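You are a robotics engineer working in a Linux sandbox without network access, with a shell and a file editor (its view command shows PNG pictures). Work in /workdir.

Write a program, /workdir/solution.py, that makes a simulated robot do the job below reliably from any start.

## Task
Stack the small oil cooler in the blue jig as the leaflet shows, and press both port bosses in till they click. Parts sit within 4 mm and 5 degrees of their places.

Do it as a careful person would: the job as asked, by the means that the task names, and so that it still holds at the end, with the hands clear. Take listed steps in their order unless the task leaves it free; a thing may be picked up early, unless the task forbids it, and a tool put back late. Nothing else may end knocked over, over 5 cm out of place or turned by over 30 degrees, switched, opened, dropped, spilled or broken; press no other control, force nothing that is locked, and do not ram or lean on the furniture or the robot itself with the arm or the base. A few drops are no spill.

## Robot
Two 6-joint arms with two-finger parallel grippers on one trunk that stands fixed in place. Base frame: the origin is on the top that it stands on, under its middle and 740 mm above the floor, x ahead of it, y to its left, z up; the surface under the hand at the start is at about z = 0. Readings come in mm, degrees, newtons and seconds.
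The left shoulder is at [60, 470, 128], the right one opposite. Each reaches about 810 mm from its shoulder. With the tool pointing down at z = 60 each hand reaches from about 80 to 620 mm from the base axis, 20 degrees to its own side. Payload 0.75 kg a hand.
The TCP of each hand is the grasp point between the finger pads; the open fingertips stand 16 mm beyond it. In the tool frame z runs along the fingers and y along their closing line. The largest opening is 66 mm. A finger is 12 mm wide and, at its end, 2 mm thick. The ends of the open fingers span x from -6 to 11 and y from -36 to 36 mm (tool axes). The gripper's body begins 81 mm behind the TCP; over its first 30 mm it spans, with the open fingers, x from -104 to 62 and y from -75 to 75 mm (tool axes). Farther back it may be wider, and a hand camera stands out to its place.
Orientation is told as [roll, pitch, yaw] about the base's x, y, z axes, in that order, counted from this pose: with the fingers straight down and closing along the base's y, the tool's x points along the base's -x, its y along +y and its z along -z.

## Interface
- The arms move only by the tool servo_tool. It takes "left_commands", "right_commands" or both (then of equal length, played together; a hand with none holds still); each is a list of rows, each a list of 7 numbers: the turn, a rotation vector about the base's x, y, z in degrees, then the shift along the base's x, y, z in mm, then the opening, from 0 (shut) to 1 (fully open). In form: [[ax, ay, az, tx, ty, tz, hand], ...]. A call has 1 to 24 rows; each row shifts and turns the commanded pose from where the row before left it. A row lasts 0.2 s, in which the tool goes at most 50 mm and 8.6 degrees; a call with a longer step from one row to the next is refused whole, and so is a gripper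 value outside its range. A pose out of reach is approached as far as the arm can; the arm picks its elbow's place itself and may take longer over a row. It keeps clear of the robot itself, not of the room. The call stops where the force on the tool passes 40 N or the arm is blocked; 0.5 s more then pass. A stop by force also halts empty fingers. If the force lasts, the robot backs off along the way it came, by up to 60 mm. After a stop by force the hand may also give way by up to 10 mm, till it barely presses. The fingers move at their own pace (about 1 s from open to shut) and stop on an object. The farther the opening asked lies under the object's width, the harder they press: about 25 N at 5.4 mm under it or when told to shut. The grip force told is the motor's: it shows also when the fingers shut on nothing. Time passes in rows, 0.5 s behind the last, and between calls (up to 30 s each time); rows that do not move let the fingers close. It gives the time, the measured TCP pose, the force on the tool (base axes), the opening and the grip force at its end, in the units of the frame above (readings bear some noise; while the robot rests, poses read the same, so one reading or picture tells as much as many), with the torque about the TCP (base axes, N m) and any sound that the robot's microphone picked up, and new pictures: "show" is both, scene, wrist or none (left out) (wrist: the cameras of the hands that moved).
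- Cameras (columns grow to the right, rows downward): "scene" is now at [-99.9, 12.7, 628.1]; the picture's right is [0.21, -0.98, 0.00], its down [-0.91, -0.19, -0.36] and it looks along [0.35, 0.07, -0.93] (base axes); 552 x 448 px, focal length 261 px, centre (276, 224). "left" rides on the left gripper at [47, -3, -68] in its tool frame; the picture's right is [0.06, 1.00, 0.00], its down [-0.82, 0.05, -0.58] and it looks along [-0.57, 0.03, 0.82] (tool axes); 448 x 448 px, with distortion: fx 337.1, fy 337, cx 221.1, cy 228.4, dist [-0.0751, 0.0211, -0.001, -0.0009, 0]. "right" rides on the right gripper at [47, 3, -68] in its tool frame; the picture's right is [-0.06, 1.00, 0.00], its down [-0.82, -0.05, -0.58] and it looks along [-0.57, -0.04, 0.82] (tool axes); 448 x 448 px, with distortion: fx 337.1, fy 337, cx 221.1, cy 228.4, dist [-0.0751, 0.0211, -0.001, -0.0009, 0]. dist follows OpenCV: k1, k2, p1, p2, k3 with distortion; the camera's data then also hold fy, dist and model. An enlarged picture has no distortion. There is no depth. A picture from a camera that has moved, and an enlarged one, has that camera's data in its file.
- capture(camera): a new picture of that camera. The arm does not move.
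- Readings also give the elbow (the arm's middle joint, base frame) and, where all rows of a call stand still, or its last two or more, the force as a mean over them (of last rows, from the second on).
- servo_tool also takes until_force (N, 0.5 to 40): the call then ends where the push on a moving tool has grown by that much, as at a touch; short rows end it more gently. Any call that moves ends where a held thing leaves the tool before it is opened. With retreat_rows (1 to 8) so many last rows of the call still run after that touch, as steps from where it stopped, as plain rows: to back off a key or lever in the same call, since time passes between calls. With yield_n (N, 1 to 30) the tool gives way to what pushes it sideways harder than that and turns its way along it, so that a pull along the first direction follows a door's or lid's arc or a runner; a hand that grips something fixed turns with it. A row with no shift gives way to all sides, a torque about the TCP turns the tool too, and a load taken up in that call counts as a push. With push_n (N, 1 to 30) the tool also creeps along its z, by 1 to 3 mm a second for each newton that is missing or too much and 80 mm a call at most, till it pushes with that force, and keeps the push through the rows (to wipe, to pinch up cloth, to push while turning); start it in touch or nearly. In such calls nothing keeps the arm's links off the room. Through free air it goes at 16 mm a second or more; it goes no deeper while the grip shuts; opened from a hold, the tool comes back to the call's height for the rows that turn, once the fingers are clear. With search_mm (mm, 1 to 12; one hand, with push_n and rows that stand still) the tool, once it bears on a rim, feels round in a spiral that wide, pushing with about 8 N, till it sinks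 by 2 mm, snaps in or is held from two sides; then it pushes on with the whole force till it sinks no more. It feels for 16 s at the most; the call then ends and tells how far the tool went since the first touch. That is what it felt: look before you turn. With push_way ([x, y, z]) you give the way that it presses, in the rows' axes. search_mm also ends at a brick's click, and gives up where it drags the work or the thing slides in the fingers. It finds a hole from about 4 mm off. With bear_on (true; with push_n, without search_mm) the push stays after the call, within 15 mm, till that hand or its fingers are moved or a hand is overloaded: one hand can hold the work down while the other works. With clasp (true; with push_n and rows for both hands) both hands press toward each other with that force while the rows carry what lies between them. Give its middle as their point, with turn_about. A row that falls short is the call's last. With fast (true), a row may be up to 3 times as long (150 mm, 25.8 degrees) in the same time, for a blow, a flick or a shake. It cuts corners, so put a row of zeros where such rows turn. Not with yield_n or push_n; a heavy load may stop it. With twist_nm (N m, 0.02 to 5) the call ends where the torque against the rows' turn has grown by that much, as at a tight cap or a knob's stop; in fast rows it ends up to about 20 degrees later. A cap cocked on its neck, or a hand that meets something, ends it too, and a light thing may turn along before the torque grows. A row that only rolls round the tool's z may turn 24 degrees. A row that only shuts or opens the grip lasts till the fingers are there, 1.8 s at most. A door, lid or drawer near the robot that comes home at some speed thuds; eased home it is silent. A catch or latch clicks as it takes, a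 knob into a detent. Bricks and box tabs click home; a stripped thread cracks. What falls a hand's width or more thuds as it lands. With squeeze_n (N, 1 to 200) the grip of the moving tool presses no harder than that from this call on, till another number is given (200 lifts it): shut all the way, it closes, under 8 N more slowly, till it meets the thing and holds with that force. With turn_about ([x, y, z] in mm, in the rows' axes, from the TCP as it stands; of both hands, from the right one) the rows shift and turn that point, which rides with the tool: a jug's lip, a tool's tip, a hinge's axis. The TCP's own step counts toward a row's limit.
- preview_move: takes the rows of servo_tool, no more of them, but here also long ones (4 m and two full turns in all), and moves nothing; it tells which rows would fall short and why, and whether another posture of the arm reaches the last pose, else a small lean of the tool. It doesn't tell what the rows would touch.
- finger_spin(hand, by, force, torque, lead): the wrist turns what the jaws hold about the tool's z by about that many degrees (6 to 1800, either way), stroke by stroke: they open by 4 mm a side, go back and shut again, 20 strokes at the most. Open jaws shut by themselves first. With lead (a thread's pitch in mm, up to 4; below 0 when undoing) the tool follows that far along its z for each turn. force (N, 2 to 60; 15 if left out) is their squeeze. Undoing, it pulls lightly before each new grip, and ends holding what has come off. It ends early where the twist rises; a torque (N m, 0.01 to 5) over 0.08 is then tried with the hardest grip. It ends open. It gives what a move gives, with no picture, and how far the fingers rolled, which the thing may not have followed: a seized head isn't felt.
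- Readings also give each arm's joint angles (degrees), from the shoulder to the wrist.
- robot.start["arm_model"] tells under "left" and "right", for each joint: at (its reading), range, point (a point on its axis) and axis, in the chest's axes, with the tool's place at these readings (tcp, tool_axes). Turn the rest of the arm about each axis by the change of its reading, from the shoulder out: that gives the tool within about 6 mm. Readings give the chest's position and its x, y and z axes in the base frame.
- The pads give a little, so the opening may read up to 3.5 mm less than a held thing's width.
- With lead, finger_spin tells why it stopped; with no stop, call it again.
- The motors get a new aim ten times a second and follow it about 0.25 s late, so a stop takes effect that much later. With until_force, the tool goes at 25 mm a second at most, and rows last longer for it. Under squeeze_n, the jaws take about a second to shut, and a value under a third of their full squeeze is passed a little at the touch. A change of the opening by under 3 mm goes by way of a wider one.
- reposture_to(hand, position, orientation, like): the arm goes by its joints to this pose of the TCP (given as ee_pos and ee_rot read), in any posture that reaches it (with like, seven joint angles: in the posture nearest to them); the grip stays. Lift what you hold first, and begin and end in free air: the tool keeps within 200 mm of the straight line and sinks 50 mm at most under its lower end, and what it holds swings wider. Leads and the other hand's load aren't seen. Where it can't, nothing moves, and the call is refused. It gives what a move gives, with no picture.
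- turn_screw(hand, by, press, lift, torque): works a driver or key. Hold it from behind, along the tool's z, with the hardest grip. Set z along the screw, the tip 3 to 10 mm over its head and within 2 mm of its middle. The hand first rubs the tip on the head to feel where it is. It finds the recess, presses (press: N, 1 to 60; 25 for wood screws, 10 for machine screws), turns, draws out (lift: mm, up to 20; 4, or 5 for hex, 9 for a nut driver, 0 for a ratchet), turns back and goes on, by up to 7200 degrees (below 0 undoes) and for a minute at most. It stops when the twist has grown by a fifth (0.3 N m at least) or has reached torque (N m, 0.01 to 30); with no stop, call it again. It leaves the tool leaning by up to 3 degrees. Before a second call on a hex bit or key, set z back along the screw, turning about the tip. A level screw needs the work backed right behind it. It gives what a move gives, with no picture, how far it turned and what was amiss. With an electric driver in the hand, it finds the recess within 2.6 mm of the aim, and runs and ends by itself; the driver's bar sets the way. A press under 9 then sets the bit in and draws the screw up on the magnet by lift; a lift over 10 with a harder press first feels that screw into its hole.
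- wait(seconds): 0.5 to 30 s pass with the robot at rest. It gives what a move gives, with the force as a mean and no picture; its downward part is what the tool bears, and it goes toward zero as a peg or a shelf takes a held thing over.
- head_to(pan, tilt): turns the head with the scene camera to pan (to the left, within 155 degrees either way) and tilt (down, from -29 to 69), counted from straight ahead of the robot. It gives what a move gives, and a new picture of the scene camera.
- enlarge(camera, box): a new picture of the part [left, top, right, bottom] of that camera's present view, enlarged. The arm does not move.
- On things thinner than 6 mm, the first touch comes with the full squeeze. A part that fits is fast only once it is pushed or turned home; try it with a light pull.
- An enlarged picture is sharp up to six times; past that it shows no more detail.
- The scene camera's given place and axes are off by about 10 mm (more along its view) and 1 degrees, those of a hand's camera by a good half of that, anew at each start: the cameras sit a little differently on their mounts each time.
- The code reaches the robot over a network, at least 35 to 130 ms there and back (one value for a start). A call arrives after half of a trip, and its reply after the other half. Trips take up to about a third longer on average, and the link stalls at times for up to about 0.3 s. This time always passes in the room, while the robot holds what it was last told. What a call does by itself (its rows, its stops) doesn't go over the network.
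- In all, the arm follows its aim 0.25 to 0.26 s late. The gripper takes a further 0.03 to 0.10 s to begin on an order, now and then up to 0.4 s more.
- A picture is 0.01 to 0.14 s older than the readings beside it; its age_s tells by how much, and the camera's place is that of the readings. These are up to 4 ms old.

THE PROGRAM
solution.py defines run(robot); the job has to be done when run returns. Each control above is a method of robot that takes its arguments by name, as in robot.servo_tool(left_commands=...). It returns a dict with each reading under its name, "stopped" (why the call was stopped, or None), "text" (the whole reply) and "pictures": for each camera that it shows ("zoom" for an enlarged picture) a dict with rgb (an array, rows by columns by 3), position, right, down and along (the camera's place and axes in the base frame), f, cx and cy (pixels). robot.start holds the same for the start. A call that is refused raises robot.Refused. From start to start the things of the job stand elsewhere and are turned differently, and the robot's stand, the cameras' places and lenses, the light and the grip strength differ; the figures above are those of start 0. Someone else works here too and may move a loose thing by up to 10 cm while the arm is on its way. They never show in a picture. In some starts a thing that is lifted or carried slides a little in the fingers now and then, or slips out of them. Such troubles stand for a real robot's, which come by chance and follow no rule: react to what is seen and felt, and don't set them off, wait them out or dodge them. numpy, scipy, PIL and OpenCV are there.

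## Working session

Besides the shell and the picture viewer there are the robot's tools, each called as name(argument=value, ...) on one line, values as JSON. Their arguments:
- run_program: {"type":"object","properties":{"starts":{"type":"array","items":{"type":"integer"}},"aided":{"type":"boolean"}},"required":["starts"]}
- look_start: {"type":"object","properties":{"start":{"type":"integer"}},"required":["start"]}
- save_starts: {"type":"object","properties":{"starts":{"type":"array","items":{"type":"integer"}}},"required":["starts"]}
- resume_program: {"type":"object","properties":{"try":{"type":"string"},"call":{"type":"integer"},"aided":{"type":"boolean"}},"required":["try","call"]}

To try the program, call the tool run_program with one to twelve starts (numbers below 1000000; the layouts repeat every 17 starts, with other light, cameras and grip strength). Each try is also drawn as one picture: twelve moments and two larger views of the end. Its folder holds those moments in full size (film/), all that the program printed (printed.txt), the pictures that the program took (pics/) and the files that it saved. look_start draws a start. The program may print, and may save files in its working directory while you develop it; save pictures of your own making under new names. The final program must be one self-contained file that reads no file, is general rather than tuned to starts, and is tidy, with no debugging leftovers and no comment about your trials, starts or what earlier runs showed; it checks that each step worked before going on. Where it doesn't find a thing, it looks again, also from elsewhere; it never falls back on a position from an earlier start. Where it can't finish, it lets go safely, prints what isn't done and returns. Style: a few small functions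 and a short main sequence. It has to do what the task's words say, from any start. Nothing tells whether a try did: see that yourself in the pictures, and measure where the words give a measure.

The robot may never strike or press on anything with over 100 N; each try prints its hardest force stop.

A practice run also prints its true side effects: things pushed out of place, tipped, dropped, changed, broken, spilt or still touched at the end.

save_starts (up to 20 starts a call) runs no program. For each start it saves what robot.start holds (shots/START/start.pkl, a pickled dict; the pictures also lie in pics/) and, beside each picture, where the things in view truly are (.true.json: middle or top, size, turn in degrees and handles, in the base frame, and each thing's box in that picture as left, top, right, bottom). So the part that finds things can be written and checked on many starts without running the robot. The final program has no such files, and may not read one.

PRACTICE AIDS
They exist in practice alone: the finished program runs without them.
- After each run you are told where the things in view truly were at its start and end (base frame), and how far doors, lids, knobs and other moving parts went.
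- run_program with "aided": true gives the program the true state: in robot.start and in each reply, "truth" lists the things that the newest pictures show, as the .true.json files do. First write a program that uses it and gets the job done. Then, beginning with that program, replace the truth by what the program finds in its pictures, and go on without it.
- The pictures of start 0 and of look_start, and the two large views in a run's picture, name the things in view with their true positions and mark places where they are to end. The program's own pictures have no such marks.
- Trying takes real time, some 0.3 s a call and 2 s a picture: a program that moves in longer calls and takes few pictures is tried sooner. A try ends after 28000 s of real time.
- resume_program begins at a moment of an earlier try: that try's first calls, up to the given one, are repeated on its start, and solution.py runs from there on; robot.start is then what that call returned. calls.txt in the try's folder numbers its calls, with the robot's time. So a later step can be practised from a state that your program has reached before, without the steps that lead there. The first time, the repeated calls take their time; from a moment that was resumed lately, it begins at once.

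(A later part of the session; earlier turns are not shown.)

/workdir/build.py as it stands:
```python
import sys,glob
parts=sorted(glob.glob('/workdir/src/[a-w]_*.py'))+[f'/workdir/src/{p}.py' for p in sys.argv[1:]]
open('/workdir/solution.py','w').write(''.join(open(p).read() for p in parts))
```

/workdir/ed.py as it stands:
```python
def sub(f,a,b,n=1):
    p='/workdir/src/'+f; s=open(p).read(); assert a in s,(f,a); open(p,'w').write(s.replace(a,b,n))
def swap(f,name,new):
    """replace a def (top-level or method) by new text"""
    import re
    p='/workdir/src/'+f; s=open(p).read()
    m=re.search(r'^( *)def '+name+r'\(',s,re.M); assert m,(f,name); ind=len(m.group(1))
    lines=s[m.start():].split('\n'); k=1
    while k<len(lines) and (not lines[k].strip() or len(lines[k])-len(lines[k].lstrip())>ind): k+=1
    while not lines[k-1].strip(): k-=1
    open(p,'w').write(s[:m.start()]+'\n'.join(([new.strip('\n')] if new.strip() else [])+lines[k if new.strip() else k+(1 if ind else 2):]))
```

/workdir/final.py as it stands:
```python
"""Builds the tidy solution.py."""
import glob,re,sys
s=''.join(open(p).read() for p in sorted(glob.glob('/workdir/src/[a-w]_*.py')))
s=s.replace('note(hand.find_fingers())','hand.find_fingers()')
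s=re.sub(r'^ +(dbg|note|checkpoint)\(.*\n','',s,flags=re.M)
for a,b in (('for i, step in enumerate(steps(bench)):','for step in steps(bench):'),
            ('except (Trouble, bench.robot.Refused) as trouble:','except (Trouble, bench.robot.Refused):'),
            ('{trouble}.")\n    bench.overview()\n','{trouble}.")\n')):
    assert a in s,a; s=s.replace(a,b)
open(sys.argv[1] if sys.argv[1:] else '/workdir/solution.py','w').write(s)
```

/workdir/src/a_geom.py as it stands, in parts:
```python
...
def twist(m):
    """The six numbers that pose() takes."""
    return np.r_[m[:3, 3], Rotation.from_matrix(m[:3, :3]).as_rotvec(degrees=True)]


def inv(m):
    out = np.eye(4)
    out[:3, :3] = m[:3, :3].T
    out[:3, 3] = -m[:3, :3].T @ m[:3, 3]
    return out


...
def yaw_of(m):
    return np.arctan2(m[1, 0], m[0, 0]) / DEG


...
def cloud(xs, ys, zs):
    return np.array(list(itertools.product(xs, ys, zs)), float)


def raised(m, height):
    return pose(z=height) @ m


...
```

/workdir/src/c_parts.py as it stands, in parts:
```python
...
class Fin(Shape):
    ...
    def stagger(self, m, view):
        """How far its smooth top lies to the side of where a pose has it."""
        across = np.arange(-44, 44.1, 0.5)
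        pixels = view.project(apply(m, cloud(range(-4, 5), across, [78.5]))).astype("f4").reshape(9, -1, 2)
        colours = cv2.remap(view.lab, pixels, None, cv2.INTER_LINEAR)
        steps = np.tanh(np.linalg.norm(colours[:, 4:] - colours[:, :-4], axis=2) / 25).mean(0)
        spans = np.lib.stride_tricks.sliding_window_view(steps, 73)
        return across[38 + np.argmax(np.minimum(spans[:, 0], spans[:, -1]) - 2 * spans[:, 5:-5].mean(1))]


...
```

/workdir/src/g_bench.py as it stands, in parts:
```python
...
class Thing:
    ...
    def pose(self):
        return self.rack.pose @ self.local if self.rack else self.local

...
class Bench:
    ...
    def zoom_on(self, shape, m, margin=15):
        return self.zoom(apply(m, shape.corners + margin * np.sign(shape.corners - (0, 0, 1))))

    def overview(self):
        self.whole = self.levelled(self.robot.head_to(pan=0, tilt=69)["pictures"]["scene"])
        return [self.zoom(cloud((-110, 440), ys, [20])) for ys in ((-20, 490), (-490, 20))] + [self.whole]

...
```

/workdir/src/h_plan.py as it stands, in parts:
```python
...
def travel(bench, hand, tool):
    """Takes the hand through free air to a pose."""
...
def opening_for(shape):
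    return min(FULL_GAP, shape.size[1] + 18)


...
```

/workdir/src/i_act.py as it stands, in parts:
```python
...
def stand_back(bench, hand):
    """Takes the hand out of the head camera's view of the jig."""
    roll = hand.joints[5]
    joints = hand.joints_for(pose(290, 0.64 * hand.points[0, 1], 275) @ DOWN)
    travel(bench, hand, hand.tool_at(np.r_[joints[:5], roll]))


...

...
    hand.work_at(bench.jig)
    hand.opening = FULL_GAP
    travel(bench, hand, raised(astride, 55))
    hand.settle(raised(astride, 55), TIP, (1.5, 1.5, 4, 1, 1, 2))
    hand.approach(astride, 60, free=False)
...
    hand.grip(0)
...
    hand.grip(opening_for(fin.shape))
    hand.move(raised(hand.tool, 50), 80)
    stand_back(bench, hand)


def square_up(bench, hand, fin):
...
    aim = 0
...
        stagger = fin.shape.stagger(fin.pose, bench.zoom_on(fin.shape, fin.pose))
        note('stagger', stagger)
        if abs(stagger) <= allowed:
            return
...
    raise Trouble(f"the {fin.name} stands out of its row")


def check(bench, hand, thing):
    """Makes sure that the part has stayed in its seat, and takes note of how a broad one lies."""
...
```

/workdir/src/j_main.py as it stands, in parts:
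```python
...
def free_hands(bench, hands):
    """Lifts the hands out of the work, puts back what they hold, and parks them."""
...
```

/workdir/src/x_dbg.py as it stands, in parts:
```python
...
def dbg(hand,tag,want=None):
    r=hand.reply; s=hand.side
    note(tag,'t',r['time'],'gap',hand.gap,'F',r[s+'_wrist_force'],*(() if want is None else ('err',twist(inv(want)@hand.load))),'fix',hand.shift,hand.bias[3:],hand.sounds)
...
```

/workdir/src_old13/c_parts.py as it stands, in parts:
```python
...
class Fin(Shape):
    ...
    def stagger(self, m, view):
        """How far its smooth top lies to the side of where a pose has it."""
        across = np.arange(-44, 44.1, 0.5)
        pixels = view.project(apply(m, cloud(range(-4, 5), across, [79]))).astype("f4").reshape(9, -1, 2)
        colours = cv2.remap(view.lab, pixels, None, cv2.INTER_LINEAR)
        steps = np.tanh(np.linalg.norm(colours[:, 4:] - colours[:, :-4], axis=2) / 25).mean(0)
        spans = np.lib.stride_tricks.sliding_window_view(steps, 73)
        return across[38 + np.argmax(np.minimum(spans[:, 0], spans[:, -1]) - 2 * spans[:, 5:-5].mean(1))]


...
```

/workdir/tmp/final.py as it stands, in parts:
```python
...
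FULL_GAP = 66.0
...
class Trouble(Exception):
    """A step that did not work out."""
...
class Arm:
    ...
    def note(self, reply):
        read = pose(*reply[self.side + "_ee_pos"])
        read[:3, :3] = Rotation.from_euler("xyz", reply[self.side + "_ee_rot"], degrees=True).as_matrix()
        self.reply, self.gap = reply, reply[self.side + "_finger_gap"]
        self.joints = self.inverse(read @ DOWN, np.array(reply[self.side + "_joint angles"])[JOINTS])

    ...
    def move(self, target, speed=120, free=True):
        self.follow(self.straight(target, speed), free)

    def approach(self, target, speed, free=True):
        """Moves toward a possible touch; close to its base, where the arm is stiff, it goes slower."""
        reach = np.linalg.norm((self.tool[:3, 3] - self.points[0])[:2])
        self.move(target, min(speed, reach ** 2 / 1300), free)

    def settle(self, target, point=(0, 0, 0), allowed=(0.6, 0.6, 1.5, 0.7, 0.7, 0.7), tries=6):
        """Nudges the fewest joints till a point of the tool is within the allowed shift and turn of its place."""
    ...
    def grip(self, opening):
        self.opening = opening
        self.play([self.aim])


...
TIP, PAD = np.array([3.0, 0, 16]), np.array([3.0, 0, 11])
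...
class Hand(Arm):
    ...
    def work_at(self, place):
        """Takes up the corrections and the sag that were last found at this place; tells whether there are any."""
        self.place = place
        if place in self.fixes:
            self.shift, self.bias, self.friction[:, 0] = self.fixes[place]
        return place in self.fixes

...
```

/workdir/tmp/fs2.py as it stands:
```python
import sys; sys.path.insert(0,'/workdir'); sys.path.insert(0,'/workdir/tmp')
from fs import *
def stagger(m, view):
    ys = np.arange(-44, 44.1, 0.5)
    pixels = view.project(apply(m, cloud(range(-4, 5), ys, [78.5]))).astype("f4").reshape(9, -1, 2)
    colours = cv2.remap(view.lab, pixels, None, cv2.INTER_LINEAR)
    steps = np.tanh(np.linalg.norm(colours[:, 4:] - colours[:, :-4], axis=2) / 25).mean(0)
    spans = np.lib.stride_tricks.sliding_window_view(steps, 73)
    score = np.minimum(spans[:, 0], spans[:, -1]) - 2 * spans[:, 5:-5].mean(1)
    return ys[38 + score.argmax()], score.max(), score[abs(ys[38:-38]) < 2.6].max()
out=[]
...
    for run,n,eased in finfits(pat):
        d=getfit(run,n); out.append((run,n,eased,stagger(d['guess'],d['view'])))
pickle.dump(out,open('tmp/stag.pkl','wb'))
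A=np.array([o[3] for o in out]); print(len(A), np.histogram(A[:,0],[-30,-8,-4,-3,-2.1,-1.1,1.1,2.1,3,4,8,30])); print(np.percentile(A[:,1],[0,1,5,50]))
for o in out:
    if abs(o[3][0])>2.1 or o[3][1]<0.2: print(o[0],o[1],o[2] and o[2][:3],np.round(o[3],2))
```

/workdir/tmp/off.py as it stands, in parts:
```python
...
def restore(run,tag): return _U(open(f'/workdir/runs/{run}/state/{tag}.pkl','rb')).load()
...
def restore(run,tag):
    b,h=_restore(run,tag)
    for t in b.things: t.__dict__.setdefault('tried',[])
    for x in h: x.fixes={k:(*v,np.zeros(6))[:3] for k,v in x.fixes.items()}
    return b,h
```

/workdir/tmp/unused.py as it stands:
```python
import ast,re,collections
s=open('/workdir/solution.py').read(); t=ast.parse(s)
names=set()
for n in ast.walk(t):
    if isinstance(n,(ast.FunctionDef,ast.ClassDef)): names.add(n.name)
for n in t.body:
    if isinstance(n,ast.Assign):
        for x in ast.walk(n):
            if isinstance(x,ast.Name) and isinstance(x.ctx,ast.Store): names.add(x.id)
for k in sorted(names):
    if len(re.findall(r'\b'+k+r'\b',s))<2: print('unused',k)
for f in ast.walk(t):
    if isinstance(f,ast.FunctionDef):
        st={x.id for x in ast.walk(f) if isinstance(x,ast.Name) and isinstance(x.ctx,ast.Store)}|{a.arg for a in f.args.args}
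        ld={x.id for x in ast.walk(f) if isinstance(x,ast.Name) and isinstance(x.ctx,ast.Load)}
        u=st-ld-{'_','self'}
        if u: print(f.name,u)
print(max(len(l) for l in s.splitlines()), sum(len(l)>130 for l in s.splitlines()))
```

```bash
cd /workdir; cat > tmp/e.py <<'EOF'
from ed import *
sub('c_parts.py', "cloud(range(-4, 5), across, [79])", "cloud(range(-4, 5), across, [78.5])")
swap('i_act.py', 'pinch', '''def pinch(bench, hand, fin, stagger, aim):
    """Shuts the fingers on a fin that stands out of its row, at an aim across it, which brings it flush with its neighbours."""
    flush, astride = (fin.pose @ pose(y=y) @ inv(hand.hold) for y in (aim, aim + stagger / 2))
    hand.work_at(bench.jig)
    hand.opening = FULL_GAP
    travel(bench, hand, raised(astride, 55))
    hand.settle(raised(astride, 55), TIP, (1.5, 1.5, 4, 1, 1, 2))
    hand.approach(astride, 60, free=False)
    hand.settle(flush, TIP, (0.8, 1, 2, 1, 1, 2))
    hand.grip(0)
    dbg(hand, 'pinched', fin.pose) if hand.thing else note('pinched', aim, hand.gap, twist(inv(fin.pose) @ hand.tool @ hand.hold))
    hand.grip(opening_for(fin.shape))
    hand.move(raised(hand.tool, 50), 80)
    stand_back(bench, hand)
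'''.replace("dbg(hand, 'pinched', fin.pose) if hand.thing else ", ""))
swap('i_act.py', 'square_up', '''def square_up(bench, hand, fin):
    """Makes sure that a fin stands in line with the tubes; what is left after a pinch shows how far the hand was off."""
    aim = 0
    for pinches, allowed in enumerate((2, 2, 3, 4)):
        stagger = fin.shape.stagger(fin.pose, bench.zoom_on(fin.shape, fin.pose))
        note('stagger', stagger)
        if abs(stagger) <= allowed:
            return
        if pinches < 3:
            aim -= 0.8 * np.clip(stagger, -4, 4) * (pinches > 0)
            pinch(bench, hand, fin, stagger, aim)
    raise Trouble(f"the {fin.name} stands out of its row")
''')
EOF
PYTHONPATH=. python3 tmp/e.py; grep -n "def pinch" -A36 src/i_act.py; sed -i 's/\[79\]/[78.5]/; s/for pat in .*/for pat in ("04[4-9]_*","053_*","056_*"):/' tmp/fs2.py; python3 tmp/fs2.py
```

```text
314:def pinch(bench, hand, fin, stagger, aim):
315-    """Shuts the fingers on a fin that stands out of its row, at an aim across it, which brings it flush with its neighbours."""
316-    flush, astride = (fin.pose @ pose(y=y) @ inv(hand.hold) for y in (aim, aim + stagger / 2))
317-    hand.work_at(bench.jig)
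318-    hand.opening = FULL_GAP
319-    travel(bench, hand, raised(astride, 55))
320-    hand.settle(raised(astride, 55), TIP, (1.5, 1.5, 4, 1, 1, 2))
321-    hand.approach(astride, 60, free=False)
322-    hand.settle(flush, TIP, (0.8, 1, 2, 1, 1, 2))
323-    hand.grip(0)
324-    note('pinched', aim, hand.gap, twist(inv(fin.pose) @ hand.tool @ hand.hold))
325-    hand.grip(opening_for(fin.shape))
326-    hand.move(raised(hand.tool, 50), 80)
327-    stand_back(bench, hand)
328-
329-
330-def square_up(bench, hand, fin):
331-    """Makes sure that a fin stands in line with the tubes; what is left after a pinch shows how far the hand was off."""
332-    aim = 0
333-    for pinches, allowed in enumerate((2, 2, 3, 4)):
334-        stagger = fin.shape.stagger(fin.pose, bench.zoom_on(fin.shape, fin.pose))
335-        note('stagger', stagger)
336-        if abs(stagger) <= allowed:
337-            return
338-        if pinches < 3:
339-            aim -= 0.8 * np.clip(stagger, -4, 4) * (pinches > 0)
340-            pinch(bench, hand, fin, stagger, aim)
341-    raise Trouble(f"the {fin.name} stands out of its row")
342-
343-
344-def check(bench, hand, thing):
345-    """Makes sure that the part has stayed in its seat, and takes note of how a broad one lies."""
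346-    stand_back(bench, hand)
347-    seat, seen = thing.pose, bench.shows(thing)
348-    if seen is None:
349-        park(bench, hand)
350-        seen = bench.shows(thing)
475 (array([  1,   0,   1,   1,  19, 402,  49,   1,   1,   0,   0]), array([-30. ,  -8. ,  -4. ,  -3. ,  -2.1,  -1.1,   1.1,   2.1,   3. ,   4. ,   8. ,  30. ]))
[0.26 0.39 0.52 0.71]
runs/047_start120 184 [-1.0, 1.1, 0.9] [2.5  0.63 0.63]
runs/053_start147 197 [0.2, -0.3, 25.0] [-14.     0.68  -0.34]
runs/056_start167 139 [2.6, -0.5, 27.1] [-3.    0.72  0.61]
runs/056_start172 201 [11.8, -3.4, 21.0] [-4.    0.56  0.08]
runs/056_start174 192 [-2.4, 0.6, -0.8] [3.   0.44 0.38]
```

```bash
cd /workdir; cat > src/x_r147.py <<'EOF'

def run(robot):
    bench, hands = restore('053_start147', 16)
    for hand in hands:
        hand.note(robot.start)
    fins = sorted(bench.fins, key=lambda t: t.pose[1, 3])
    bench.overview()
    def read():
        note('all', [float(f.shape.stagger(f.pose, bench.zoom_on(f.shape, f.pose))) for f in fins], [round(yaw_of(f.pose)) for f in fins])
    read()
    check(bench, hands[1], fins[0])
    read()
    for i, aim in ((0, 3), (3, -3), (6, 0)):
        pinch(bench, hands[1], fins[i], 0, aim)
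        read()
        square_up(bench, hands[1], fins[i])
    read()
    free_hands(bench, hands)
    note('ALL DONE')
EOF
python3 build.py x_r147 x_dbg
```

```text
(no output)
```

resume_program(try="053_start147", call=568)

```text
start 147: the program ran to its end; ended at 932 s after 120 calls; force stops 0; side effects: none; picture: runs/057_start147/film.png
truly, at the start (base frame, mm): lower tank middle [58.0, 283.0, 15.0], turned -164.0 degrees; flat tube middle [209.0, 366.0, 64.0], turned -89.0 degrees; flat tube middle [209.0, 336.0, 64.0], turned -89.0 degrees; flat tube middle [209.0, 306.0, 64.0], turned -89.0 degrees; flat tube middle [210.0, 276.0, 64.0], turned -89.0 degrees; flat tube middle [210.0, 246.0, 64.0], turned -89.0 degrees; flat tube middle [210.0, 216.0, 64.0], turned -89.0 degrees; side plate middle [208.0, 394.0, 64.0], turned -89.0 degrees; side plate middle [211.0, 184.0, 64.0], turned -89.0 degrees; fin strip middle [232.0, -198.0, 46.0], turned -101.0 degrees; fin strip middle [226.0, -228.0, 46.0], turned -101.0 degrees; fin strip middle [220.0, -257.0, 46.0], turned -101.0 degrees; fin strip middle [214.0, -286.0, 46.0], turned -101.0 degrees; fin strip middle [208.0, -316.0, 46.0], turned -101.0 degrees; fin strip middle [203.0, -345.0, 46.0], turned -101.0 degrees; fin strip middle [197.0, -375.0, 46.0], turned -101.0 degrees
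truly, at the end (base frame, mm): lower tank middle [120.0, 0.0, 25.0], turned -90.0 degrees; flat tube middle [120.0, 47.0, 76.0], turned -90.0 degrees; flat tube middle [120.0, 28.0, 76.0], turned -90.0 degrees; flat tube middle [120.0, 9.0, 76.0], turned -91.0 degrees; flat tube middle [120.0, -10.0, 76.0], turned -90.0 degrees; flat tube middle [120.0, -29.0, 76.0], turned -90.0 degrees; flat tube middle [121.0, -48.0, 76.0], turned -90.0 degrees; side plate middle [120.0, 65.0, 76.0], turned 90.0 degrees; side plate middle [121.0, -66.0, 76.0], turned -90.0 degrees; fin strip middle [121.0, 56.0, 80.0], turned -90.0 degrees; fin strip middle [120.0, 37.0, 80.0], turned -90.0 degrees; fin strip middle [121.0, 19.0, 80.0], turned -90.0 degrees; fin strip middle [120.0, 0.0, 80.0], turned -90.0 degrees; fin strip middle [119.0, -19.0, 80.0], turned -90.0 degrees; fin strip middle [120.0, -38.0, 80.0], turned -90.0 degrees; fin strip middle [118.0, -58.0, 80.0], turned 90.0 degrees
```

```bash
cd /workdir; cat runs/057_start147/log.txt | cut -c1-200; python3 final.py; python3 -c "import solution"
```

```text
10 all [-14.0, 0.5, 1.0, 0.0, -1.0, -0.5, -0.5] [90, 90, 90, 90, 90, 90, 90]
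13   fit001 shows 0.68 [ 0.5 -0.9  0.   0.  -0.4 -0.4] [0.7 1.  0.5 0.5 0.6 0.9]
13 fin strip 1 placed 1 [ 0.5 -0.9  0.   0.  -0.4 -0.4]
14 stagger -14.0
20 pinched 0.0 34.7 [-0.5 -0.3 -1.9 -0.2 -0.6 -0.1]
25 stagger 0.5
32 all [0.5, 0.5, 0.5, 0.0, -1.0, -0.5, -0.5] [90, 90, 90, 90, 90, 90, 90]
39 pinched 3 35.2 [-0.1  2.7  0.5 -0.2 -0.4  0.1]
50 all [2.5, 0.5, 0.5, 0.5, -1.0, -0.5, -0.5] [90, 90, 90, 90, 90, 90, 90]
51 stagger 2.5
58 pinched 0.0 35.0 [ 0.9  0.8 -0.   0.  -0.6 -0.2]
63 stagger 2.0
67 pinched -3 35.0 [-0.6 -2.3 -0.2  0.   0.1  0.2]
78 all [2.0, 0.5, 0.5, -2.5, -1.0, -0.5, -0.5] [90, 90, 90, 90, 90, 90, 90]
79 stagger -2.5
85 pinched 0.0 34.8 [-0.3  0.4  0.2  0.  -0.2  0. ]
90 stagger -0.5
97 pinched 0 35.3 [ 0.5  0.2  0.2 -0.  -0.3  0. ]
108 all [2.0, 0.5, 0.5, -0.5, -1.0, -0.5, -0.5] [90, 90, 90, 90, 90, 90, 90]
109 stagger -0.5
116 all [2.0, 0.5, 0.5, -0.5, -1.0, -0.5, -0.5] [90, 90, 90, 90, 90, 90, 90]
120 ALL DONE
120 cpu 4
```

```bash
cd /workdir; rm -rf src_old14; cp -r src src_old14; python3 tmp/unused.py; awk 'length>130' solution.py; grep -n "dbg\|checkpoint\|pickle\|open(\|truth\b" solution.py; grep -n -i -E "#.*(start [0-9]|run |trial|earlier run|was seen|debug)" solution.py; sed -n 1,30p solution.py; tail -32 solution.py
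```

```text
unused ON_RIMS
unused SLID
unused TURNED
outline {'eye'}
sharpen {'view'}
belied {'m', 'solids', 'view'}
shows {'m', 'view'}
129 0
605:    def correct(self, seen, truth):
606:        """Learns that something fixed to the hand, or seen by it, is at truth and not at seen."""
607:        wanted = truth @ inv(seen) @ self.tool
877:    def correct(self, seen, truth):
878:        super().correct(seen, truth)
"""Stacks the small oil cooler in the blue jig, in the leaflet's order, and presses both port bosses in.

Every part is a wire model that is fitted to the edges in the cameras' pictures. The head camera tells where things
stand; each hand's camera then ties that arm's readings to the part that it takes and to the seat that it fills.
"""
import contextlib
import copy
import itertools
from collections import namedtuple

import cv2
import numpy as np
from scipy.spatial.transform import Rotation

cv2.setNumThreads(1)
DEG = np.pi / 180


# ---------------------------------------------------------------- poses (4 x 4, mm)

def pose(x=0.0, y=0.0, z=0.0, rx=0.0, ry=0.0, rz=0.0):
    """A shift and a rotation vector in degrees, as a matrix."""
    m = np.eye(4)
    m[:3, :3] = cv2.Rodrigues(np.array([rx, ry, rz], float) * DEG)[0]
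    m[:3, 3] = x, y, z
    return m


def twist(m):
    """The six numbers that pose() takes."""
    """Finds everything on the table, and ties both hands to the empty jig."""
    for hand in hands:
        park(bench, hand)
        hand.find_fingers()
    missing = bench.survey()
    for hand in hands:
        visit(bench, hand, bench.jig, 90 * -np.sign(hand.points[0, 1]))
        park(bench, hand)
    search(bench, hands, [thing for thing in missing if thing is not bench.leaflet])


def assemble(bench, hands):
    persist(bench, hands, get_bearings)
    for boss in bench.bosses:
        persist(bench, hands, free_boss, boss)
    for step in steps(bench):
        persist(bench, hands, fit_in, step)
    print("The cooler is stacked, and both bosses have clicked in.")


def run(robot):
    bench = Bench(robot)
    hands = [Hand(robot, side, bench.wall) for side in ("left", "right")]
    try:
        assemble(bench, hands)
    except (Trouble, robot.Refused) as trouble:
        left = [t.name for t in bench.loose + bench.tubes + bench.plates + bench.fins if t.rack is not bench.jig]
        print(f"Not finished: {trouble}. Not in place: {', '.join(left)}.")
    try:
        free_hands(bench, hands)
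    except (Trouble, robot.Refused) as trouble:
        print(f"The hands are not parked: {trouble}.")
```

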